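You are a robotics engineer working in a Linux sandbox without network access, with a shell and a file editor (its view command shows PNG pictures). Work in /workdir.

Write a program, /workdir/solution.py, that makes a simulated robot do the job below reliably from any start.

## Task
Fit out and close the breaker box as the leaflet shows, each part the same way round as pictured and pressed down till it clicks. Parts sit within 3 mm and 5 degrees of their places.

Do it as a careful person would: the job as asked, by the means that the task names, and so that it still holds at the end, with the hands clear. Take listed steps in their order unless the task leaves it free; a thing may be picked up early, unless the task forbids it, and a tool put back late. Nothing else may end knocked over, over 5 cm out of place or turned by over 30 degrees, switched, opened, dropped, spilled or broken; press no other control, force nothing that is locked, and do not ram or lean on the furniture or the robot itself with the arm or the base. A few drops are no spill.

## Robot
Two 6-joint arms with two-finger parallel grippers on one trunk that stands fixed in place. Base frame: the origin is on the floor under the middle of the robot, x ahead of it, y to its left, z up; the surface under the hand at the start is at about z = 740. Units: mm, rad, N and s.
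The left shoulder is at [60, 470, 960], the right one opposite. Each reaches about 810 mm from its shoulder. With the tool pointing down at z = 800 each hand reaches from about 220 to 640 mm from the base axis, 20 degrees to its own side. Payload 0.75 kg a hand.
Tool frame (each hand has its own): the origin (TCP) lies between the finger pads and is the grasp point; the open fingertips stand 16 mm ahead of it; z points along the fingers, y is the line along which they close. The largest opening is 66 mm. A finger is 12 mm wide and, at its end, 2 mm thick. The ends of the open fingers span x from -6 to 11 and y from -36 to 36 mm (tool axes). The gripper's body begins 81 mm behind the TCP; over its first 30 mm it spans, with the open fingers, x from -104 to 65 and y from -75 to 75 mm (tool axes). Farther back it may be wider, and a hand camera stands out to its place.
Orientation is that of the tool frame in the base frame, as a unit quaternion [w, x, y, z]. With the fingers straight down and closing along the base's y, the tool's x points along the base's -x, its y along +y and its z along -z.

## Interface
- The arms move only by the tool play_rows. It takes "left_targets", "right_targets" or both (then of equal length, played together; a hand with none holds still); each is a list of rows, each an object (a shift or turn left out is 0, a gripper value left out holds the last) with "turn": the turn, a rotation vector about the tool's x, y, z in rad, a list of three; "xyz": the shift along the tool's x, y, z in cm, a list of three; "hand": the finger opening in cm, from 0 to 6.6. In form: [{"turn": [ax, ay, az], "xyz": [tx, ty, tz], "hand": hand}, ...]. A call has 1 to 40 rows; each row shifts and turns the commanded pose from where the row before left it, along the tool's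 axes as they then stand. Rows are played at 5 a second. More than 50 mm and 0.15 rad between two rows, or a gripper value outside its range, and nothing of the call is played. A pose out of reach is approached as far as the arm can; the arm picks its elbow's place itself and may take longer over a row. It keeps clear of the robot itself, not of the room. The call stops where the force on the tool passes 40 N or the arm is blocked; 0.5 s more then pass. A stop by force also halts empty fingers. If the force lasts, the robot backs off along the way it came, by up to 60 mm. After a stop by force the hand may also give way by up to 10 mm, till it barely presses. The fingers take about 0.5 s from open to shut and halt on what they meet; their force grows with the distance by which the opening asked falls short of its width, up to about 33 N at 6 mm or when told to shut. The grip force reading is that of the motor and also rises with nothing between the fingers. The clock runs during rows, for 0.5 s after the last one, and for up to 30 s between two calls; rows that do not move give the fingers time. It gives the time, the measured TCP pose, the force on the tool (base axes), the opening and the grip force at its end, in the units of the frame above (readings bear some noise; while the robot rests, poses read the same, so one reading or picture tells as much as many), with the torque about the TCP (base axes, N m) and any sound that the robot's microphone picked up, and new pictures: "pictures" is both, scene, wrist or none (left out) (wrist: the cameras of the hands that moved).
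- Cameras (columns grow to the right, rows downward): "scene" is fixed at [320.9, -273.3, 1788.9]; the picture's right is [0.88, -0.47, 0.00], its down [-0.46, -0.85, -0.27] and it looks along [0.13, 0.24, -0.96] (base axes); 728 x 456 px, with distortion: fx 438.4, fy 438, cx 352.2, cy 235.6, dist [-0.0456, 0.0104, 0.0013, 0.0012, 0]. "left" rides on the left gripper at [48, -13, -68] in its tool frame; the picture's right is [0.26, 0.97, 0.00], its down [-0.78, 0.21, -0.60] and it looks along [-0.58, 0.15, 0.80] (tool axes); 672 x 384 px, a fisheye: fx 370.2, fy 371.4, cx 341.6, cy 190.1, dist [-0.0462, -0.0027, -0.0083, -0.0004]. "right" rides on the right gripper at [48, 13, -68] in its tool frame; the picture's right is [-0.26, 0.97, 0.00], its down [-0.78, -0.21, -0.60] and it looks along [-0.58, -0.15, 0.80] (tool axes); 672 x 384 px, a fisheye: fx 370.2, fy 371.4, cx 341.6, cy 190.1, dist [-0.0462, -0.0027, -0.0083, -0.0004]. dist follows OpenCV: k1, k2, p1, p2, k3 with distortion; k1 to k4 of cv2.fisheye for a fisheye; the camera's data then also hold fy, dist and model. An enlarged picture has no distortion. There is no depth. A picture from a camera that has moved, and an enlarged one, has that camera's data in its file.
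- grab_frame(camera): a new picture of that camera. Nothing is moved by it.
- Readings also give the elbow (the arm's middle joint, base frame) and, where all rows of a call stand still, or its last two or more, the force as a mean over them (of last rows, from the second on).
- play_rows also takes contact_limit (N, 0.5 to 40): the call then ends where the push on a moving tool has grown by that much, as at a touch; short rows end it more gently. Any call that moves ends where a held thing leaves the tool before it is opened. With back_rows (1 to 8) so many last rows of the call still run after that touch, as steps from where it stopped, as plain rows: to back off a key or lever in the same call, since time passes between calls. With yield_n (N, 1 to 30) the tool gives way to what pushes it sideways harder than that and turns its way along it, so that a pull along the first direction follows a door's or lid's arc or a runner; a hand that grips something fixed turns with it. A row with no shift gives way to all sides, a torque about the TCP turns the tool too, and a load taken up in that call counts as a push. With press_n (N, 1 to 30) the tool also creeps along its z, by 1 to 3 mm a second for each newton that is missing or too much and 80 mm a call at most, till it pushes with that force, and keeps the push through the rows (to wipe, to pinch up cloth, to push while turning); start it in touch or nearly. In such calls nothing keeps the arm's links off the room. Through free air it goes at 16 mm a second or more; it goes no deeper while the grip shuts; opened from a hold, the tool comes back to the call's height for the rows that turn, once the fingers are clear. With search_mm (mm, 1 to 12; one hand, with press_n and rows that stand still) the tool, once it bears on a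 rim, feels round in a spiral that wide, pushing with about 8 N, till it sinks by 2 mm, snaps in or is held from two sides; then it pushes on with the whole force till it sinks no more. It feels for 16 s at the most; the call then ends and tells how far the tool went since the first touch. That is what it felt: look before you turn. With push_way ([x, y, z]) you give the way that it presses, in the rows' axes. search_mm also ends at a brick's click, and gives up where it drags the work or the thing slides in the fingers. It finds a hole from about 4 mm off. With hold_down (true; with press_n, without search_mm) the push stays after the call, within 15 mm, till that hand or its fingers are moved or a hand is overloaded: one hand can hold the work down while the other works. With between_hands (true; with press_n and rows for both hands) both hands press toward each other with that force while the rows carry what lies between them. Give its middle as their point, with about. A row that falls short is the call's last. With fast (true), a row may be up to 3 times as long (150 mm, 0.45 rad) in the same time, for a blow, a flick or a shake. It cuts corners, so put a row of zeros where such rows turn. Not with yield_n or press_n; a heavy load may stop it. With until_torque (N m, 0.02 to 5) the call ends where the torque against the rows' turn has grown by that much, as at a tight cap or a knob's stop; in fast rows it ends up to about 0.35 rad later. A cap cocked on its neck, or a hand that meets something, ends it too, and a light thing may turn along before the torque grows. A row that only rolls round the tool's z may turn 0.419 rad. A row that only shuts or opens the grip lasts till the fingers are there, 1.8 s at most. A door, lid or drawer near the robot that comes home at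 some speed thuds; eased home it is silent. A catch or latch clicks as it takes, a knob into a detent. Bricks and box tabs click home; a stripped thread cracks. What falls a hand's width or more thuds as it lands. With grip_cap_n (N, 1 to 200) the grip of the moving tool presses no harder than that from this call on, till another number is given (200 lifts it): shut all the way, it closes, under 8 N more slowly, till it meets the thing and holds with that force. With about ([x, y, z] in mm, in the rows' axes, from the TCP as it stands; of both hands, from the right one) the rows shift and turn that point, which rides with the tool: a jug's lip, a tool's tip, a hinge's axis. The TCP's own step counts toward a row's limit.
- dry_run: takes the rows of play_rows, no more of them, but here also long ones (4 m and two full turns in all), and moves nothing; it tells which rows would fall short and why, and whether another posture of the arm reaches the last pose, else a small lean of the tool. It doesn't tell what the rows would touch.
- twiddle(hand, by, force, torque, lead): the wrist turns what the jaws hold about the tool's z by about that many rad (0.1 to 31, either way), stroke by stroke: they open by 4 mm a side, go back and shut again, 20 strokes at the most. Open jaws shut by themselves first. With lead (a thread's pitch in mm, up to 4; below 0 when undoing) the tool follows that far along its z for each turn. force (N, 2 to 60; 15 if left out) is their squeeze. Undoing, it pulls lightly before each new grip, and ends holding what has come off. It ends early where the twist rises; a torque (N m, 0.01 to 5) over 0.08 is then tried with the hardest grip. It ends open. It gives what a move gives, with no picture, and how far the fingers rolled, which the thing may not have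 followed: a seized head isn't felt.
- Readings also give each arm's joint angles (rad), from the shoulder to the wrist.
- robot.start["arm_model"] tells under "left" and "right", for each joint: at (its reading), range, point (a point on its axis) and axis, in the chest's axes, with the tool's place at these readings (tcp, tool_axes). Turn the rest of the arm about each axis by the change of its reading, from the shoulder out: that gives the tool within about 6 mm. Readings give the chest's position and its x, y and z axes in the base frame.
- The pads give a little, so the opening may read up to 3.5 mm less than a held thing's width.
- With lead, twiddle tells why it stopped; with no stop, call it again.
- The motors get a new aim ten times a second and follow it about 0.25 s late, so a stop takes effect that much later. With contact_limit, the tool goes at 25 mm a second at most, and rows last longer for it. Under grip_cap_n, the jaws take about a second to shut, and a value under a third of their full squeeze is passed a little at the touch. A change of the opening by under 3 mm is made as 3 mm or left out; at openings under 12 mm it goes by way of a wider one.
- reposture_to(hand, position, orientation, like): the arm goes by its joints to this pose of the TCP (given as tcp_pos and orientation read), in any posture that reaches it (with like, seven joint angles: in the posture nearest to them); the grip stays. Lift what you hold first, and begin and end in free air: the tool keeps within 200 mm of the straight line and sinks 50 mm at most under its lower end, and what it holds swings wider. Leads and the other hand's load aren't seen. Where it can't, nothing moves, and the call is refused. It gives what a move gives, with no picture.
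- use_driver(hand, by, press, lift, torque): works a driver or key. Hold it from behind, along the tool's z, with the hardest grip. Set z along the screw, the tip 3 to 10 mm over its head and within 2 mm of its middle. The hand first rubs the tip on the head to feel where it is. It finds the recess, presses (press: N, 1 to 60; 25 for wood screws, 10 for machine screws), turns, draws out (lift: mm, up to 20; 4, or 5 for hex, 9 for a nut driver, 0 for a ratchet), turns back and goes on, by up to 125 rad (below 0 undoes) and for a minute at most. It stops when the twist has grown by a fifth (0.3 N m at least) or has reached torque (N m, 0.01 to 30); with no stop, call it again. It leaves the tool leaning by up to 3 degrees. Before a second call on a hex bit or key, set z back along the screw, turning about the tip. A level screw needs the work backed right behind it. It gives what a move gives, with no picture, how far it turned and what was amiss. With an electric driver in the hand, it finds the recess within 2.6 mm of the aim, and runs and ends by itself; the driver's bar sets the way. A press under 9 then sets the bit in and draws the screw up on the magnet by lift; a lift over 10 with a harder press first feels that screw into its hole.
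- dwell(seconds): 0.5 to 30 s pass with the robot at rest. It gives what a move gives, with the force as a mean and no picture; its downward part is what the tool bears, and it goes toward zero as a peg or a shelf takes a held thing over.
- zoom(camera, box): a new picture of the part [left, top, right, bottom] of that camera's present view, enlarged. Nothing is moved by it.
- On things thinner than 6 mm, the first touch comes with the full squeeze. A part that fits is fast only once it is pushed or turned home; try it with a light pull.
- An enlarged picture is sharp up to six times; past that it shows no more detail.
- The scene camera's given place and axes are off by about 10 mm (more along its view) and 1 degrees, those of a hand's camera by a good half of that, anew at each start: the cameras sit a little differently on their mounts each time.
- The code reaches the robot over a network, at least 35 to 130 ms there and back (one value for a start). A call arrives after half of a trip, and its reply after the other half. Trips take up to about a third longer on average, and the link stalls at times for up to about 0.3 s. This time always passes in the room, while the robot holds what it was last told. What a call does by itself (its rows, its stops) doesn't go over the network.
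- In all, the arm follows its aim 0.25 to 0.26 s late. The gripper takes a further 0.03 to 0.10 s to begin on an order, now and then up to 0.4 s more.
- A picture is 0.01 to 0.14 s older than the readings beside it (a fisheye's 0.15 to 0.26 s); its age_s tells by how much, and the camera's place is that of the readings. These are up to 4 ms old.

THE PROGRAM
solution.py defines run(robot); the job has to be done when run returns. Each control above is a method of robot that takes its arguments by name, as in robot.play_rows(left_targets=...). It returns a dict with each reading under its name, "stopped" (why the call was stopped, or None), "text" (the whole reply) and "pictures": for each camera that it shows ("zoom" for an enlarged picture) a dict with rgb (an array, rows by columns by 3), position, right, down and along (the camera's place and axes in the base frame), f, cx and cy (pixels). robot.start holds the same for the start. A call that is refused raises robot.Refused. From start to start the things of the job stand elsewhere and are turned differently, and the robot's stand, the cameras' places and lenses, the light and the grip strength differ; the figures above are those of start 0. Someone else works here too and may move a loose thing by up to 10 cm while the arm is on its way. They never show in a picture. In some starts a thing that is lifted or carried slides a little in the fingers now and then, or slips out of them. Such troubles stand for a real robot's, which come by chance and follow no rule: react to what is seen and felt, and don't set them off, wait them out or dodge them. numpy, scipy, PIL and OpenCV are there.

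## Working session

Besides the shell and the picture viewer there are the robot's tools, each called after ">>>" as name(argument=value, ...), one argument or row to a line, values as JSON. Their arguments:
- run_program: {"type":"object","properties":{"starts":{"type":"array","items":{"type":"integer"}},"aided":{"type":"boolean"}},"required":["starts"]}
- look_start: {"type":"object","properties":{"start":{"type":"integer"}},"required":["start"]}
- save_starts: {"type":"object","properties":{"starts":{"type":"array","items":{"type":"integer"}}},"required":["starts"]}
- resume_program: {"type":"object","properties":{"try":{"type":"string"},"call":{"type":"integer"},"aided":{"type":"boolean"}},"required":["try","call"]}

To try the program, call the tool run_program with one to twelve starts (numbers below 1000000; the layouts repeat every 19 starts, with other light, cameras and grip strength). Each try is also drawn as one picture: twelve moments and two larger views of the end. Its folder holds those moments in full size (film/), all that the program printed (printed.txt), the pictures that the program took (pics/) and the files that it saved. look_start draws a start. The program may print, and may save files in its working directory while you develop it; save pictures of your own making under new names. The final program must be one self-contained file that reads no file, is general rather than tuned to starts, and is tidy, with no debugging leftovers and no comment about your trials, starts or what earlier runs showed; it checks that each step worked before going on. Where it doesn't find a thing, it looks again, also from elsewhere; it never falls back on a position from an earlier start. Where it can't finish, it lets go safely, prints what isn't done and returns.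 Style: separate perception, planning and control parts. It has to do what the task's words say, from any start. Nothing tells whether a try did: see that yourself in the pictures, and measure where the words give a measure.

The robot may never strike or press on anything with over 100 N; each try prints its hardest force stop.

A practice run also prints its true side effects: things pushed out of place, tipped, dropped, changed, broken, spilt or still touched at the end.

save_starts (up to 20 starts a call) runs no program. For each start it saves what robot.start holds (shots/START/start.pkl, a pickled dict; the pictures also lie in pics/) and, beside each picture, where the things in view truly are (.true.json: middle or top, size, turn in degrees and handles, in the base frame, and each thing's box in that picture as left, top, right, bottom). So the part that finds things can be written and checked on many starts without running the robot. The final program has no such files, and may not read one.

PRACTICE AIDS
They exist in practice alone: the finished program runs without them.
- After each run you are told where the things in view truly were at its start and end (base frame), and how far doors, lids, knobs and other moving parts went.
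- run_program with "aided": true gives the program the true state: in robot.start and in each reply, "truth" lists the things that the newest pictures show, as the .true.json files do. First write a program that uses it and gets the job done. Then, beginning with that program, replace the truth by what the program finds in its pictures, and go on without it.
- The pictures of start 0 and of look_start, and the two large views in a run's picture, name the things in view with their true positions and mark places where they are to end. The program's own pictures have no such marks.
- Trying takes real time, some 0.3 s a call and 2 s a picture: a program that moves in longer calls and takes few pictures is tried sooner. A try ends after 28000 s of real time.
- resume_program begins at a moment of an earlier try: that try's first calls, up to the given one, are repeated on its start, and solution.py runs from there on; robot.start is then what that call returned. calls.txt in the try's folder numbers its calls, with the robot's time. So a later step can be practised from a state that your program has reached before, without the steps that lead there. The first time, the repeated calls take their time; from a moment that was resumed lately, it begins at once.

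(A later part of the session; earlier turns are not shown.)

>>> run_program(
  starts=[242,243,244,245,246,247,248,249,250,251,252],
  aided=true,
)

```text
start 242: the program ran to its end; ended at 2138 s after 1491 calls; force stops 0; side effects: none; picture: runs/055_start242/film.png
truly, at the start (base frame, mm): neutral bar middle [380.0, -235.0, 763.0], turned -90.0 degrees; earth bar middle [328.0, -182.0, 754.0], turned -9.0 degrees; cable entry middle [282.0, -81.0, 755.0], turned -51.0 degrees; cable entry middle [318.0, -280.0, 757.0], turned -90.0 degrees; red-lever main switch middle [578.0, 316.0, 766.0], turned 21.0 degrees; blue-lever safety switch middle [588.0, 162.0, 766.0], turned 7.0 degrees; orange-lever breaker middle [375.0, 250.0, 783.0], turned -90.0 degrees; black-lever breaker middle [375.0, 350.0, 783.0], turned -90.0 degrees; black-lever breaker middle [375.0, 200.0, 783.0], turned -90.0 degrees; green-lever breaker middle [375.0, 300.0, 783.0], turned -90.0 degrees; green-lever breaker middle [375.0, 150.0, 783.0], turned -90.0 degrees; comb busbar middle [328.0, -30.0, 763.0], turned -90.0 degrees; front cover middle [510.0, -310.0, 778.0], turned -90.0 degrees; blanking plate middle [318.0, -355.0, 754.0], turned -90.0 degrees; blanking plate middle [343.0, -425.0, 754.0], turned 134.0 degrees; breaker box board middle [440.0, -30.0, 748.0], turned -90.0 degrees
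truly, at the end (base frame, mm): neutral bar middle [552.0, 19.0, 766.0], turned -90.0 degrees; earth bar middle [552.0, -77.0, 766.0], turned 89.0 degrees; cable entry middle [418.0, -89.0, 763.0], turned 90.0 degrees; cable entry middle [418.0, 31.0, 763.0], turned -90.0 degrees; red-lever main switch middle [494.0, 52.0, 790.0], turned -90.0 degrees; blue-lever safety switch middle [494.0, 16.0, 790.0], turned -90.0 degrees; orange-lever breaker middle [494.0, -11.0, 790.0], turned -90.0 degrees; black-lever breaker middle [494.0, -47.0, 790.0], turned -91.0 degrees; black-lever breaker middle [494.0, -29.0, 790.0], turned -91.0 degrees; green-lever breaker middle [494.0, -83.0, 790.0], turned -90.0 degrees; green-lever breaker middle [494.0, -65.0, 790.0], turned -90.0 degrees; comb busbar middle [459.0, -38.0, 799.0], turned -90.0 degrees; front cover middle [494.0, -29.0, 802.0], turned -90.0 degrees; blanking plate middle [494.0, -119.0, 820.0], turned 90.0 degrees; blanking plate middle [494.0, -101.0, 820.0], turned 90.0 degrees; red tape gun middle [454.0, -731.0, 769.0], turned 10.0 degrees
Setback: the black breaker does not click
Setback: the black breaker is fast in its seat
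Not done: getting every fitted part to click

start 243: the program ran to its end; ended at 1977 s after 1437 calls; force stops 2, the hardest at 42 N; side effects: none; picture: runs/055_start243/film.png
truly, at the start (base frame, mm): neutral bar middle [430.0, -185.0, 763.0], turned -90.0 degrees; earth bar middle [394.0, -244.0, 754.0], turned 7.0 degrees; cable entry middle [368.0, -165.0, 757.0], turned -90.0 degrees; cable entry middle [319.0, -247.0, 752.0], turned 39.0 degrees; red-lever main switch middle [658.0, 354.0, 764.0], turned 0.0 degrees; blue-lever safety switch middle [565.0, 235.0, 783.0], turned -90.0 degrees; orange-lever breaker middle [425.0, 300.0, 783.0], turned -90.0 degrees; black-lever breaker middle [425.0, 400.0, 783.0], turned -90.0 degrees; black-lever breaker middle [425.0, 250.0, 783.0], turned -90.0 degrees; green-lever breaker middle [425.0, 350.0, 783.0], turned -90.0 degrees; green-lever breaker middle [425.0, 200.0, 783.0], turned -90.0 degrees; comb busbar middle [378.0, 20.0, 763.0], turned -90.0 degrees; front cover middle [560.0, -260.0, 778.0], turned -90.0 degrees; blanking plate middle [368.0, -305.0, 754.0], turned -90.0 degrees; blanking plate middle [319.0, -402.0, 746.0], turned 8.0 degrees; breaker box board middle [490.0, 20.0, 748.0], turned -90.0 degrees
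truly, at the end (base frame, mm): neutral bar middle [603.0, 68.0, 766.0], turned -90.0 degrees; earth bar middle [603.0, -28.0, 766.0], turned 89.0 degrees; cable entry middle [469.0, 80.0, 763.0], turned -90.0 degrees; cable entry middle [469.0, -40.0, 763.0], turned -90.0 degrees; red-lever main switch middle [545.0, 101.0, 790.0], turned -90.0 degrees; blue-lever safety switch middle [545.0, 65.0, 790.0], turned -90.0 degrees; orange-lever breaker middle [545.0, 38.0, 790.0], turned -90.0 degrees; black-lever breaker middle [545.0, 2.0, 790.0], turned -90.0 degrees; black-lever breaker middle [545.0, 20.0, 790.0], turned -90.0 degrees; green-lever breaker middle [545.0, -34.0, 790.0], turned -90.0 degrees; green-lever breaker middle [545.0, -16.0, 790.0], turned -90.0 degrees; comb busbar middle [510.0, 11.0, 799.0], turned -90.0 degrees; front cover middle [545.0, 20.0, 802.0], turned -90.0 degrees; blanking plate middle [545.0, -70.0, 820.0], turned 91.0 degrees; blanking plate middle [545.0, -52.0, 820.0], turned -90.0 degrees; brown carton left bottom flap middle [383.0, -875.0, 748.0], turned to 0.0 degrees (shut 90.0, open 0.0)
truly, parts that move: brown carton left bottom flap turns from 90 (shut) to 0 (open) degrees: 0 at the start, 0 to 0 on the way, 0 at the end
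Setback: the black breaker does not click
Setback: the black breaker is fast in its seat
Not done: getting every fitted part to click

start 244: the program ran to its end; ended at 1992 s after 1303 calls; force stops 0; side effects: none; picture: runs/055_start244/film.png
truly, at the start (base frame, mm): neutral bar middle [530.0, -135.0, 763.0], turned -90.0 degrees; earth bar middle [530.0, -230.0, 763.0], turned -90.0 degrees; cable entry middle [438.0, -98.0, 755.0], turned -36.0 degrees; cable entry middle [468.0, -180.0, 757.0], turned -90.0 degrees; red-lever main switch middle [738.0, 381.0, 766.0], turned -4.0 degrees; blue-lever safety switch middle [738.0, 293.0, 766.0], turned 13.0 degrees; orange-lever breaker middle [525.0, 350.0, 783.0], turned -90.0 degrees; black-lever breaker middle [525.0, 450.0, 783.0], turned -90.0 degrees; black-lever breaker middle [525.0, 300.0, 783.0], turned -90.0 degrees; green-lever breaker middle [525.0, 400.0, 783.0], turned -90.0 degrees; green-lever breaker middle [525.0, 250.0, 783.0], turned -90.0 degrees; comb busbar middle [478.0, 70.0, 763.0], turned -90.0 degrees; front cover middle [660.0, -210.0, 778.0], turned -90.0 degrees; blanking plate middle [468.0, -255.0, 754.0], turned -90.0 degrees; blanking plate middle [489.0, -343.0, 753.0], turned -65.0 degrees; breaker box board middle [590.0, 70.0, 748.0], turned -90.0 degrees
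truly, at the end (base frame, mm): neutral bar middle [704.0, 117.0, 766.0], turned -90.0 degrees; earth bar middle [705.0, 21.0, 766.0], turned 90.0 degrees; cable entry middle [570.0, 9.0, 763.0], turned -90.0 degrees; cable entry middle [570.0, 129.0, 763.0], turned -90.0 degrees; red-lever main switch middle [646.0, 150.0, 789.0], turned -90.0 degrees; blue-lever safety switch middle [646.0, 114.0, 790.0], turned -89.0 degrees; orange-lever breaker middle [647.0, 87.0, 790.0], turned -89.0 degrees; black-lever breaker middle [646.0, 51.0, 790.0], turned -90.0 degrees; black-lever breaker middle [646.0, 69.0, 790.0], turned -90.0 degrees; green-lever breaker middle [647.0, 15.0, 790.0], turned -90.0 degrees; green-lever breaker middle [647.0, 33.0, 790.0], turned -90.0 degrees; comb busbar middle [611.0, 60.0, 799.0], turned -90.0 degrees; front cover middle [646.0, 69.0, 802.0], turned -90.0 degrees; blanking plate middle [646.0, -21.0, 820.0], turned -90.0 degrees; blanking plate middle [646.0, -3.0, 820.0], turned 90.0 degrees; brown carton left bottom flap middle [483.0, -825.0, 748.0], turned to 0.0 degrees (shut 90.0, open 0.0)
truly, parts that move: brown carton left bottom flap turns from 90 (shut) to 0 (open) degrees: 0 at the start, 0 to 0 on the way, 0 at the end
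Setback: the cable entry is not where it was
The breaker box is fitted out and closed.

start 245: the program ran to its end; ended at 1491 s after 1010 calls; force stops 1, the hardest at 40 N; side effects: none; picture: runs/055_start245/film.png
truly, at the start (base frame, mm): neutral bar middle [369.0, -163.0, 750.0], turned -83.0 degrees; earth bar middle [480.0, -230.0, 763.0], turned -90.0 degrees; cable entry middle [365.0, -98.0, 751.0], turned -164.0 degrees; cable entry middle [418.0, -180.0, 757.0], turned -90.0 degrees; red-lever main switch middle [669.0, 374.0, 766.0], turned 50.0 degrees; blue-lever safety switch middle [722.0, 274.0, 763.0], turned 0.0 degrees; orange-lever breaker middle [475.0, 350.0, 783.0], turned -90.0 degrees; black-lever breaker middle [475.0, 450.0, 783.0], turned -90.0 degrees; black-lever breaker middle [475.0, 300.0, 783.0], turned -90.0 degrees; green-lever breaker middle [475.0, 400.0, 783.0], turned -90.0 degrees; green-lever breaker middle [475.0, 250.0, 783.0], turned -90.0 degrees; comb busbar middle [428.0, 70.0, 763.0], turned -90.0 degrees; front cover middle [610.0, -210.0, 778.0], turned -90.0 degrees; blanking plate middle [418.0, -255.0, 754.0], turned -90.0 degrees; blanking plate middle [424.0, -349.0, 750.0], turned 85.0 degrees; breaker box board middle [540.0, 70.0, 748.0], turned -90.0 degrees
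truly, at the end (base frame, mm): neutral bar middle [654.0, 117.0, 766.0], turned -90.0 degrees; earth bar middle [654.0, 21.0, 766.0], turned -90.0 degrees; cable entry middle [520.0, 9.0, 763.0], turned 90.0 degrees; cable entry middle [520.0, 129.0, 763.0], turned -90.0 degrees; red-lever main switch middle [596.0, 150.0, 790.0], turned -90.0 degrees; blue-lever safety switch middle [596.0, 114.0, 790.0], turned -90.0 degrees; orange-lever breaker middle [596.0, 87.0, 790.0], turned -90.0 degrees; black-lever breaker middle [596.0, 51.0, 790.0], turned -90.0 degrees; black-lever breaker middle [596.0, 69.0, 790.0], turned -90.0 degrees; green-lever breaker middle [596.0, 33.0, 790.0], turned -90.0 degrees; green-lever breaker middle [596.0, 15.0, 790.0], turned -90.0 degrees; comb busbar middle [561.0, 60.0, 799.0], turned -90.0 degrees; front cover middle [596.0, 69.0, 802.0], turned -90.0 degrees; blanking plate middle [596.0, -21.0, 820.0], turned 90.0 degrees; blanking plate middle [596.0, -3.0, 820.0], turned -90.0 degrees; brown carton left bottom flap middle [433.0, -825.0, 748.0], turned to 0.0 degrees (shut 90.0, open 0.0)
truly, parts that move: brown carton left bottom flap turns from 90 (shut) to 0 (open) degrees: 0 at the start, 0 to 0 on the way, 0 at the end
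The breaker box is fitted out and closed.

start 246: the program ran to its end; ended at 2172 s after 1450 calls; force stops 2, the hardest at 40 N; side effects: none; picture: runs/055_start246/film.png
truly, at the start (base frame, mm): neutral bar middle [430.0, -185.0, 763.0], turned -90.0 degrees; earth bar middle [430.0, -280.0, 763.0], turned -90.0 degrees; cable entry middle [379.0, -141.0, 755.0], turned 128.0 degrees; cable entry middle [316.0, -141.0, 752.0], turned -36.0 degrees; red-lever main switch middle [588.0, 307.0, 766.0], turned -94.0 degrees; blue-lever safety switch middle [565.0, 235.0, 783.0], turned -90.0 degrees; orange-lever breaker middle [425.0, 300.0, 783.0], turned -90.0 degrees; black-lever breaker middle [425.0, 400.0, 783.0], turned -90.0 degrees; black-lever breaker middle [425.0, 250.0, 783.0], turned -90.0 degrees; green-lever breaker middle [425.0, 350.0, 783.0], turned -90.0 degrees; green-lever breaker middle [425.0, 200.0, 783.0], turned -90.0 degrees; comb busbar middle [378.0, 20.0, 763.0], turned -90.0 degrees; front cover middle [560.0, -260.0, 778.0], turned -90.0 degrees; blanking plate middle [368.0, -305.0, 754.0], turned -90.0 degrees; blanking plate middle [396.0, -392.0, 754.0], turned 20.0 degrees; breaker box board middle [490.0, 20.0, 748.0], turned -90.0 degrees
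truly, at the end (base frame, mm): neutral bar middle [604.0, 67.0, 766.0], turned -91.0 degrees; earth bar middle [603.0, -29.0, 766.0], turned -91.0 degrees; cable entry middle [468.0, -40.0, 763.0], turned -90.0 degrees; cable entry middle [469.0, 80.0, 763.0], turned 89.0 degrees; red-lever main switch middle [546.0, 101.0, 790.0], turned -90.0 degrees; blue-lever safety switch middle [546.0, 65.0, 790.0], turned -90.0 degrees; orange-lever breaker middle [545.0, 38.0, 790.0], turned -90.0 degrees; black-lever breaker middle [545.0, 2.0, 790.0], turned -90.0 degrees; black-lever breaker middle [545.0, 20.0, 790.0], turned -89.0 degrees; green-lever breaker middle [545.0, -16.0, 790.0], turned -91.0 degrees; green-lever breaker middle [545.0, -34.0, 790.0], turned -91.0 degrees; comb busbar middle [510.0, 11.0, 799.0], turned -91.0 degrees; front cover middle [545.0, 20.0, 802.0], turned -90.0 degrees; blanking plate middle [545.0, -52.0, 820.0], turned 90.0 degrees; blanking plate middle [545.0, -70.0, 820.0], turned -91.0 degrees; brown carton left bottom flap middle [383.0, -875.0, 748.0], turned to 0.0 degrees (shut 90.0, open 0.0)
truly, parts that move: brown carton left bottom flap turns from 90 (shut) to 0 (open) degrees: 0 at the start, 0 to 0 on the way, 0 at the end
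Setback: the cable entry is not where it was
Setback: the left arm was stopped: stopped in row 4 (left hand): the held thing left the tool; the commanded pose is now the measured one
The breaker box is fitted out and closed.

start 247: the program ran to its end; ended at 1739 s after 1213 calls; force stops 0; side effects: none; picture: runs/055_start247/film.png
truly, at the start (base frame, mm): neutral bar middle [430.0, -235.0, 763.0], turned -90.0 degrees; earth bar middle [430.0, -330.0, 763.0], turned -90.0 degrees; cable entry middle [353.0, -189.0, 755.0], turned -87.0 degrees; cable entry middle [368.0, -280.0, 757.0], turned -90.0 degrees; red-lever main switch middle [662.0, 293.0, 764.0], turned 0.0 degrees; blue-lever safety switch middle [642.0, 190.0, 766.0], turned 5.0 degrees; orange-lever breaker middle [425.0, 250.0, 783.0], turned -90.0 degrees; black-lever breaker middle [425.0, 350.0, 783.0], turned -90.0 degrees; black-lever breaker middle [425.0, 200.0, 783.0], turned -90.0 degrees; green-lever breaker middle [425.0, 300.0, 783.0], turned -90.0 degrees; green-lever breaker middle [425.0, 150.0, 783.0], turned -90.0 degrees; comb busbar middle [389.0, -89.0, 755.0], turned 6.0 degrees; front cover middle [560.0, -310.0, 778.0], turned -90.0 degrees; blanking plate middle [434.0, -187.0, 754.0], turned 91.0 degrees; blanking plate middle [368.0, -405.0, 754.0], turned -90.0 degrees; breaker box board middle [490.0, -30.0, 748.0], turned -90.0 degrees
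truly, at the end (base frame, mm): neutral bar middle [604.0, 18.0, 766.0], turned -90.0 degrees; earth bar middle [604.0, -78.0, 766.0], turned 89.0 degrees; cable entry middle [469.0, -90.0, 763.0], turned -90.0 degrees; cable entry middle [469.0, 30.0, 763.0], turned -90.0 degrees; red-lever main switch middle [545.0, 51.0, 790.0], turned -90.0 degrees; blue-lever safety switch middle [545.0, 15.0, 789.0], turned -90.0 degrees; orange-lever breaker middle [546.0, -12.0, 790.0], turned -90.0 degrees; black-lever breaker middle [546.0, -30.0, 790.0], turned -90.0 degrees; black-lever breaker middle [546.0, -48.0, 789.0], turned -91.0 degrees; green-lever breaker middle [546.0, -84.0, 790.0], turned -90.0 degrees; green-lever breaker middle [546.0, -66.0, 789.0], turned -91.0 degrees; comb busbar middle [513.0, -39.0, 799.0], turned 91.0 degrees; front cover middle [546.0, -30.0, 802.0], turned -90.0 degrees; blanking plate middle [546.0, -120.0, 820.0], turned 90.0 degrees; blanking plate middle [546.0, -102.0, 820.0], turned 90.0 degrees; brown carton left bottom flap middle [383.0, -925.0, 748.0], turned to 0.0 degrees (shut 90.0, open 0.0)
truly, parts that move: brown carton left bottom flap turns from 90 (shut) to 0 (open) degrees: 0 at the start, 0 to 0 on the way, 0 at the end
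Setback: the cable entry is not where it was
Setback: the cable entry had to be pushed free
The breaker box is fitted out and closed.

start 248: the program ran to its end; ended at 1823 s after 1124 calls; force stops 1, the hardest at 40 N; side effects: none; picture: runs/055_start248/film.png
truly, at the start (base frame, mm): neutral bar middle [480.0, -185.0, 763.0], turned -90.0 degrees; earth bar middle [480.0, -280.0, 763.0], turned -90.0 degrees; cable entry middle [418.0, -165.0, 757.0], turned -90.0 degrees; cable entry middle [375.0, -41.0, 753.0], turned -163.0 degrees; red-lever main switch middle [615.0, 365.0, 783.0], turned -90.0 degrees; blue-lever safety switch middle [667.0, 286.0, 766.0], turned 29.0 degrees; orange-lever breaker middle [475.0, 300.0, 783.0], turned -90.0 degrees; black-lever breaker middle [475.0, 400.0, 783.0], turned -90.0 degrees; black-lever breaker middle [475.0, 250.0, 783.0], turned -90.0 degrees; green-lever breaker middle [475.0, 350.0, 783.0], turned -90.0 degrees; green-lever breaker middle [475.0, 200.0, 783.0], turned -90.0 degrees; comb busbar middle [428.0, 20.0, 763.0], turned -90.0 degrees; front cover middle [610.0, -260.0, 778.0], turned -90.0 degrees; blanking plate middle [367.0, -291.0, 746.0], turned 173.0 degrees; blanking plate middle [401.0, -365.0, 754.0], turned 41.0 degrees; breaker box board middle [540.0, 20.0, 748.0], turned -90.0 degrees
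truly, at the end (base frame, mm): neutral bar middle [654.0, 67.0, 766.0], turned -90.0 degrees; earth bar middle [654.0, -29.0, 766.0], turned -90.0 degrees; cable entry middle [520.0, 79.0, 763.0], turned -90.0 degrees; cable entry middle [520.0, -41.0, 763.0], turned 90.0 degrees; red-lever main switch middle [596.0, 100.0, 790.0], turned -89.0 degrees; blue-lever safety switch middle [596.0, 64.0, 790.0], turned -89.0 degrees; orange-lever breaker middle [596.0, 37.0, 789.0], turned -90.0 degrees; black-lever breaker middle [596.0, 19.0, 790.0], turned -90.0 degrees; black-lever breaker middle [596.0, 1.0, 789.0], turned -90.0 degrees; green-lever breaker middle [596.0, -17.0, 790.0], turned -90.0 degrees; green-lever breaker middle [596.0, -35.0, 790.0], turned -90.0 degrees; comb busbar middle [561.0, 10.0, 799.0], turned -89.0 degrees; front cover middle [596.0, 19.0, 802.0], turned -90.0 degrees; blanking plate middle [596.0, -71.0, 820.0], turned -90.0 degrees; blanking plate middle [596.0, -53.0, 820.0], turned -90.0 degrees; brown carton left bottom flap middle [433.0, -875.0, 748.0], turned to 0.0 degrees (shut 90.0, open 0.0)
truly, parts that move: brown carton left bottom flap turns from 90 (shut) to 0 (open) degrees: 0 at the start, 0 to 0 on the way, 0 at the end
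The breaker box is fitted out and closed.

start 249: the program ran to its end; ended at 1281 s after 854 calls; force stops 0; side effects: none; picture: runs/055_start249/film.png
truly, at the start (base frame, mm): neutral bar middle [331.0, -188.0, 754.0], turned -26.0 degrees; earth bar middle [380.0, -330.0, 763.0], turned -90.0 degrees; cable entry middle [343.0, -301.0, 755.0], turned 138.0 degrees; cable entry middle [286.0, -302.0, 755.0], turned 13.0 degrees; red-lever main switch middle [515.0, 315.0, 783.0], turned -90.0 degrees; blue-lever safety switch middle [612.0, 195.0, 764.0], turned 0.0 degrees; orange-lever breaker middle [375.0, 250.0, 783.0], turned -90.0 degrees; black-lever breaker middle [375.0, 350.0, 783.0], turned -90.0 degrees; black-lever breaker middle [375.0, 200.0, 783.0], turned -90.0 degrees; green-lever breaker middle [375.0, 300.0, 783.0], turned -90.0 degrees; green-lever breaker middle [375.0, 150.0, 783.0], turned -90.0 degrees; comb busbar middle [328.0, -30.0, 763.0], turned -90.0 degrees; front cover middle [510.0, -310.0, 778.0], turned -90.0 degrees; blanking plate middle [318.0, -355.0, 754.0], turned -90.0 degrees; blanking plate middle [349.0, -422.0, 754.0], turned -172.0 degrees; breaker box board middle [440.0, -30.0, 748.0], turned -90.0 degrees
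truly, at the end (base frame, mm): neutral bar middle [553.0, 18.0, 766.0], turned 90.0 degrees; earth bar middle [553.0, -78.0, 766.0], turned -91.0 degrees; cable entry middle [418.0, -90.0, 763.0], turned -90.0 degrees; cable entry middle [418.0, 30.0, 763.0], turned -90.0 degrees; red-lever main switch middle [495.0, 51.0, 790.0], turned -90.0 degrees; blue-lever safety switch middle [495.0, 15.0, 789.0], turned -91.0 degrees; orange-lever breaker middle [495.0, -12.0, 790.0], turned -90.0 degrees; black-lever breaker middle [495.0, -48.0, 790.0], turned -90.0 degrees; black-lever breaker middle [495.0, -30.0, 790.0], turned -90.0 degrees; green-lever breaker middle [495.0, -84.0, 790.0], turned -90.0 degrees; green-lever breaker middle [495.0, -66.0, 790.0], turned -90.0 degrees; comb busbar middle [459.0, -39.0, 799.0], turned -90.0 degrees; front cover middle [495.0, -30.0, 802.0], turned -90.0 degrees; blanking plate middle [494.0, -120.0, 820.0], turned 90.0 degrees; blanking plate middle [494.0, -102.0, 820.0], turned 90.0 degrees; blue work t-shirt middle [473.0, 563.0, 788.0], its own corners (two of the hem, then the upper outer ends) [[464.0, 657.0, 747.0], [492.0, 553.0, 746.0], [343.0, 643.0, 756.0], [532.0, 632.0, 745.0]], the middle of its top edge [440.0, 452.0, 748.0], 12% lying open
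The breaker box is fitted out and closed.

start 250: the program ran to its end; ended at 1605 s after 1064 calls; force stops 0; side effects: none; picture: runs/055_start250/film.png
truly, at the start (base frame, mm): neutral bar middle [321.0, -76.0, 750.0], turned -88.0 degrees; earth bar middle [430.0, -330.0, 763.0], turned -90.0 degrees; cable entry middle [368.0, -215.0, 757.0], turned -90.0 degrees; cable entry middle [424.0, -183.0, 755.0], turned 176.0 degrees; red-lever main switch middle [659.0, 320.0, 764.0], turned 0.0 degrees; blue-lever safety switch middle [667.0, 136.0, 763.0], turned 0.0 degrees; orange-lever breaker middle [425.0, 250.0, 783.0], turned -90.0 degrees; black-lever breaker middle [425.0, 350.0, 783.0], turned -90.0 degrees; black-lever breaker middle [425.0, 200.0, 783.0], turned -90.0 degrees; green-lever breaker middle [425.0, 300.0, 783.0], turned -90.0 degrees; green-lever breaker middle [425.0, 150.0, 783.0], turned -90.0 degrees; comb busbar middle [379.0, -30.0, 763.0], turned -90.0 degrees; front cover middle [560.0, -310.0, 778.0], turned -90.0 degrees; blanking plate middle [368.0, -355.0, 754.0], turned -90.0 degrees; blanking plate middle [428.0, -417.0, 754.0], turned -123.0 degrees; breaker box board middle [490.0, -30.0, 748.0], turned -90.0 degrees
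truly, at the end (base frame, mm): neutral bar middle [604.0, 19.0, 766.0], turned 91.0 degrees; earth bar middle [604.0, -77.0, 766.0], turned 90.0 degrees; cable entry middle [469.0, 31.0, 763.0], turned -89.0 degrees; cable entry middle [469.0, -89.0, 763.0], turned 91.0 degrees; red-lever main switch middle [546.0, 52.0, 790.0], turned -89.0 degrees; blue-lever safety switch middle [546.0, 16.0, 790.0], turned -90.0 degrees; orange-lever breaker middle [546.0, -11.0, 789.0], turned -90.0 degrees; black-lever breaker middle [546.0, -29.0, 790.0], turned -90.0 degrees; black-lever breaker middle [546.0, -48.0, 789.0], turned -90.0 degrees; green-lever breaker middle [546.0, -83.0, 790.0], turned -91.0 degrees; green-lever breaker middle [546.0, -65.0, 789.0], turned -90.0 degrees; comb busbar middle [510.0, -38.0, 799.0], turned -90.0 degrees; front cover middle [546.0, -29.0, 802.0], turned -90.0 degrees; blanking plate middle [546.0, -119.0, 820.0], turned 90.0 degrees; blanking plate middle [546.0, -101.0, 820.0], turned 90.0 degrees; brown carton left bottom flap middle [383.0, -925.0, 748.0], turned to 0.0 degrees (shut 90.0, open 0.0)
truly, parts that move: brown carton left bottom flap turns from 90 (shut) to 0 (open) degrees: 0 at the start, 0 to 0 on the way, 0 at the end
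The breaker box is fitted out and closed.

start 251: the program ran to its end; ended at 1194 s after 828 calls; force stops 0; side effects: none; picture: runs/055_start251/film.png
truly, at the start (base frame, mm): neutral bar middle [380.0, -135.0, 763.0], turned -90.0 degrees; earth bar middle [380.0, -230.0, 763.0], turned -90.0 degrees; cable entry middle [318.0, -115.0, 757.0], turned -90.0 degrees; cable entry middle [318.0, -180.0, 757.0], turned -90.0 degrees; red-lever main switch middle [589.0, 411.0, 766.0], turned -14.0 degrees; blue-lever safety switch middle [580.0, 299.0, 766.0], turned 47.0 degrees; orange-lever breaker middle [375.0, 350.0, 783.0], turned -90.0 degrees; black-lever breaker middle [375.0, 450.0, 783.0], turned -90.0 degrees; black-lever breaker middle [375.0, 300.0, 783.0], turned -90.0 degrees; green-lever breaker middle [375.0, 400.0, 783.0], turned -90.0 degrees; green-lever breaker middle [375.0, 250.0, 783.0], turned -90.0 degrees; comb busbar middle [328.0, 70.0, 763.0], turned -90.0 degrees; front cover middle [567.0, -268.0, 776.0], turned -95.0 degrees; blanking plate middle [318.0, -255.0, 754.0], turned -90.0 degrees; blanking plate middle [289.0, -330.0, 754.0], turned -15.0 degrees; breaker box board middle [440.0, 70.0, 748.0], turned -90.0 degrees
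truly, at the end (base frame, mm): neutral bar middle [553.0, 118.0, 766.0], turned -90.0 degrees; earth bar middle [553.0, 22.0, 766.0], turned 89.0 degrees; cable entry middle [419.0, 130.0, 763.0], turned -90.0 degrees; cable entry middle [418.0, 10.0, 763.0], turned 90.0 degrees; red-lever main switch middle [495.0, 151.0, 790.0], turned -90.0 degrees; blue-lever safety switch middle [495.0, 115.0, 790.0], turned -90.0 degrees; orange-lever breaker middle [495.0, 88.0, 790.0], turned -91.0 degrees; black-lever breaker middle [495.0, 52.0, 790.0], turned -90.0 degrees; black-lever breaker middle [495.0, 70.0, 790.0], turned -90.0 degrees; green-lever breaker middle [495.0, 16.0, 790.0], turned -90.0 degrees; green-lever breaker middle [495.0, 34.0, 789.0], turned -90.0 degrees; comb busbar middle [459.0, 61.0, 799.0], turned -90.0 degrees; front cover middle [495.0, 70.0, 802.0], turned -90.0 degrees; blanking plate middle [495.0, -2.0, 820.0], turned 90.0 degrees; blanking plate middle [494.0, -20.0, 820.0], turned -89.0 degrees; brown carton left bottom flap middle [333.0, -825.0, 748.0], turned to 0.0 degrees (shut 90.0, open 0.0)
truly, parts that move: brown carton left bottom flap turns from 90 (shut) to 0 (open) degrees: 0 at the start, 0 to 0 on the way, 0 at the end
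Setback: the cable entry is not where it was
The breaker box is fitted out and closed.

start 252: the program ran to its end; ended at 1690 s after 1065 calls; force stops 1, the hardest at 40 N; side effects: none; picture: runs/055_start252/film.png
truly, at the start (base frame, mm): neutral bar middle [480.0, -185.0, 763.0], turned -90.0 degrees; earth bar middle [491.0, -258.0, 754.0], turned -167.0 degrees; cable entry middle [418.0, -165.0, 757.0], turned -90.0 degrees; cable entry middle [368.0, -146.0, 752.0], turned 56.0 degrees; red-lever main switch middle [615.0, 365.0, 783.0], turned -90.0 degrees; blue-lever safety switch middle [712.0, 250.0, 764.0], turned 5.0 degrees; orange-lever breaker middle [475.0, 300.0, 783.0], turned -90.0 degrees; black-lever breaker middle [475.0, 400.0, 783.0], turned -90.0 degrees; black-lever breaker middle [475.0, 250.0, 783.0], turned -90.0 degrees; green-lever breaker middle [475.0, 350.0, 783.0], turned -90.0 degrees; green-lever breaker middle [475.0, 200.0, 783.0], turned -90.0 degrees; comb busbar middle [428.0, 20.0, 763.0], turned -90.0 degrees; front cover middle [610.0, -260.0, 778.0], turned -90.0 degrees; blanking plate middle [418.0, -305.0, 754.0], turned -90.0 degrees; blanking plate middle [369.0, -374.0, 751.0], turned 58.0 degrees; breaker box board middle [540.0, 20.0, 748.0], turned -90.0 degrees
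truly, at the end (base frame, mm): neutral bar middle [654.0, 67.0, 766.0], turned -89.0 degrees; earth bar middle [654.0, -29.0, 766.0], turned 90.0 degrees; cable entry middle [520.0, 79.0, 763.0], turned -90.0 degrees; cable entry middle [520.0, -41.0, 763.0], turned 90.0 degrees; red-lever main switch middle [596.0, 100.0, 790.0], turned -89.0 degrees; blue-lever safety switch middle [596.0, 64.0, 789.0], turned -90.0 degrees; orange-lever breaker middle [596.0, 37.0, 790.0], turned -89.0 degrees; black-lever breaker middle [596.0, 1.0, 790.0], turned -90.0 degrees; black-lever breaker middle [596.0, 19.0, 790.0], turned -90.0 degrees; green-lever breaker middle [596.0, -35.0, 790.0], turned -91.0 degrees; green-lever breaker middle [596.0, -17.0, 789.0], turned -90.0 degrees; comb busbar middle [561.0, 10.0, 799.0], turned -90.0 degrees; front cover middle [596.0, 19.0, 802.0], turned -90.0 degrees; blanking plate middle [596.0, -53.0, 820.0], turned 90.0 degrees; blanking plate middle [596.0, -71.0, 820.0], turned -90.0 degrees; brown carton left bottom flap middle [433.0, -875.0, 748.0], turned to 0.0 degrees (shut 90.0, open 0.0)
truly, parts that move: brown carton left bottom flap turns from 90 (shut) to 0 (open) degrees: 0 at the start, 0 to 0 on the way, 0 at the end
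The breaker box is fitted out and closed.
```

```bash
cd /workdir; grep -nE "way round|busbar|=====|SETBACK|FLIP" runs/055_start247/log.txt | sed -E 's/ +/ /g' | grep -v survey | cut -c1-170; grep -oE "^[0-9]+ survey|<busbar[^>]*>" runs/055_start247/log.txt | head -8; grep -n "BUSBAR" src/*.py | cut -c1-170; sed -n '/^def busbar/,/^$/p' src/b_models.py
```

```text
40:67 ===== t=106 real=148 cpu=24 mem=253 cable entry
75:104 ===== t=155 real=209 cpu=26 mem=253 cable entry
242:285 SETBACK the cable entry is not where it was 
246:300 stray? busbar 345 0.98
262:320 SETBACK the cable entry had to be pushed free 
266:335 stray? busbar 365 0.77
333:407 ===== t=568 real=668 cpu=51 mem=253 neutral bar
338:414 way round 0.26 0.26 0.03
339:414 lying <busbar [-93. -89. 7.] t88/65 err [0.2 1. 1.1]> v414 right 18.00 -0.52
348:423 way round 0.29 0.23 0.09
349:423 carrying <busbar [-91. -89. 37.] t88/65 err [0.4 1.9 2.1]> v423
355:427 way round 0.23 0.17 0.16
356:427 carrying <busbar [-124. -141. 16.] t89/67 err [1.3 0.7 1.2]> v427
430:516 ===== t=723 real=845 cpu=57 mem=253 earth bar
461:555 ===== t=785 real=910 cpu=59 mem=253 main switch
571:666 ===== t=947 real=1089 cpu=66 mem=253 safety switch
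654:751 ===== t=1069 real=1227 cpu=71 mem=253 orange breaker
690:784 ===== t=1112 real=1279 cpu=74 mem=253 black breaker
748:850 ===== t=1208 real=1391 cpu=78 mem=253 black breaker
829:942 ===== t=1367 real=1565 cpu=84 mem=253 green breaker
865:982 ===== t=1410 real=1618 cpu=86 mem=253 green breaker
927:1045 ===== t=1513 real=1722 cpu=90 mem=253 busbar
932:1053 way round 0.34 0.34 0.15
933:1053 lying <busbar [-121. -142. 7.] t85/65 err [0.2 0. 0.8]> v1053 right 18.00 0.42
943:1064 way round 0.25 0.29 0.12
944:1064 carrying <busbar [-121. -143. 36.] t85/66 err [ 1.1 -0.5 0.4]> v1064
950:1070 way round 0.29 0.26 0.15
951:1070 carrying <busbar [20. -8. 63.] t1/19 err [-1.1 -0.4 -0.9] dy1> v1070
967:1087 ===== t=1575 real=1793 cpu=93 mem=253 cover
1012:1138 ===== t=1642 real=1862 cpu=96 mem=253 blanking plate
1043:1173 ===== t=1687 real=1910 cpu=98 mem=253 blanking plate
1082:1209 ===== t=1728 real=1960 cpu=102 mem=253 nest
38 survey
<busbar [-101.  -59.    7.] t91/91 err [ 0.3  0.1 -0.2]>
306 survey
<busbar [ -94. -112.    6.] t90/65 err [-0.1  0.1  0.4]>
342 survey
<busbar [-93. -90.   6.] t90/65 err [-0.3 -0.3  0.5]>
<busbar [-93. -89.   7.] t88/65 err [0.2 1.  1.1]>
<busbar [-91. -89.  37.] t88/65 err [0.4 1.9 2.1]>
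src/b_models.py:46:BUSBAR_RAILS = np.array([-111, 0, 0])
src/b_models.py:56:        solids.append(box(BUSBAR_RAILS[0] + s * np.array([1.5, 5.5]), 50, (0, 8), PINE))
src/b_models.py:282:BUSBAR = Shape('busbar', busbar_solids(), ORANGE,
src/b_models.py:284:BUSBAR_WAYS = pose(1.25 * X, YAWS[::6]) @ pose(-1.25 * X)
src/b_models.py:297:           + [(BUSBAR, (-35, -9, 35)), (COVER, (0, 0, 24)), (PLATE, (0, -72, 66)), (PLATE, (0, -90, 66))])
src/b_models.py:299:                 BUSBAR, NEUTRAL_BAR, EARTH_BAR, ENTRY, PLATE]
src/b_models.py:303:LEAD_INS = {ENTRY: (0, 0, 22), NEUTRAL_BAR: (0, 0, 12), EARTH_BAR: (0, 0, 12), BUSBAR: (0, 0, 12),
src/b_models.py:305:PRESS_SPOTS = {ENTRY: [(0, 0, 18)], NEUTRAL_BAR: [(0, 0, 30)], EARTH_BAR: [(0, 0, 30)], BUSBAR: [(-2, 0, 29)],
src/f_scene.py:285:    ways = part.local @ BUSBAR_WAYS
src/g_plan.py:162:        rails = (abs(places - BUSBAR_RAILS[:2]) < (9, 56)).all(-1)
src/g_plan.py:163:        if shape is BUSBAR and (self.relief.heights[rails] < 9).all():
src/g_plan.py:164:            result = np.concatenate([result, pose(BUSBAR_RAILS, YAWS[::6]) @ pose(-X)])
src/g_plan.py:304:    return station[0, 3] + BASE.low[0] < BUSBAR_RAILS[0]
src/i_skills.py:20:            if arm.load.shape is BUSBAR:
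src/i_skills.py:108:            if part.shape is BUSBAR:
src/i_skills.py:214:        self.line_up(arm, Frame(place), height * Z, (0.6, 0.6, 3) if part.shape is BUSBAR else (2, 2, 4))
src/i_skills.py:216:        if part.shape is BUSBAR:
def busbar_solids():
    return ([box((-3.9, 6.4), 52.9, (8, 14.9), ORANGE), box((-6.35, 2.35), 8.85, (14.9, 28.8), ORANGE)]
            + [box((0, 2), (y - 3, y + 3), (0, 8), ORANGE) for y in range(-45, 46, 18)])
```

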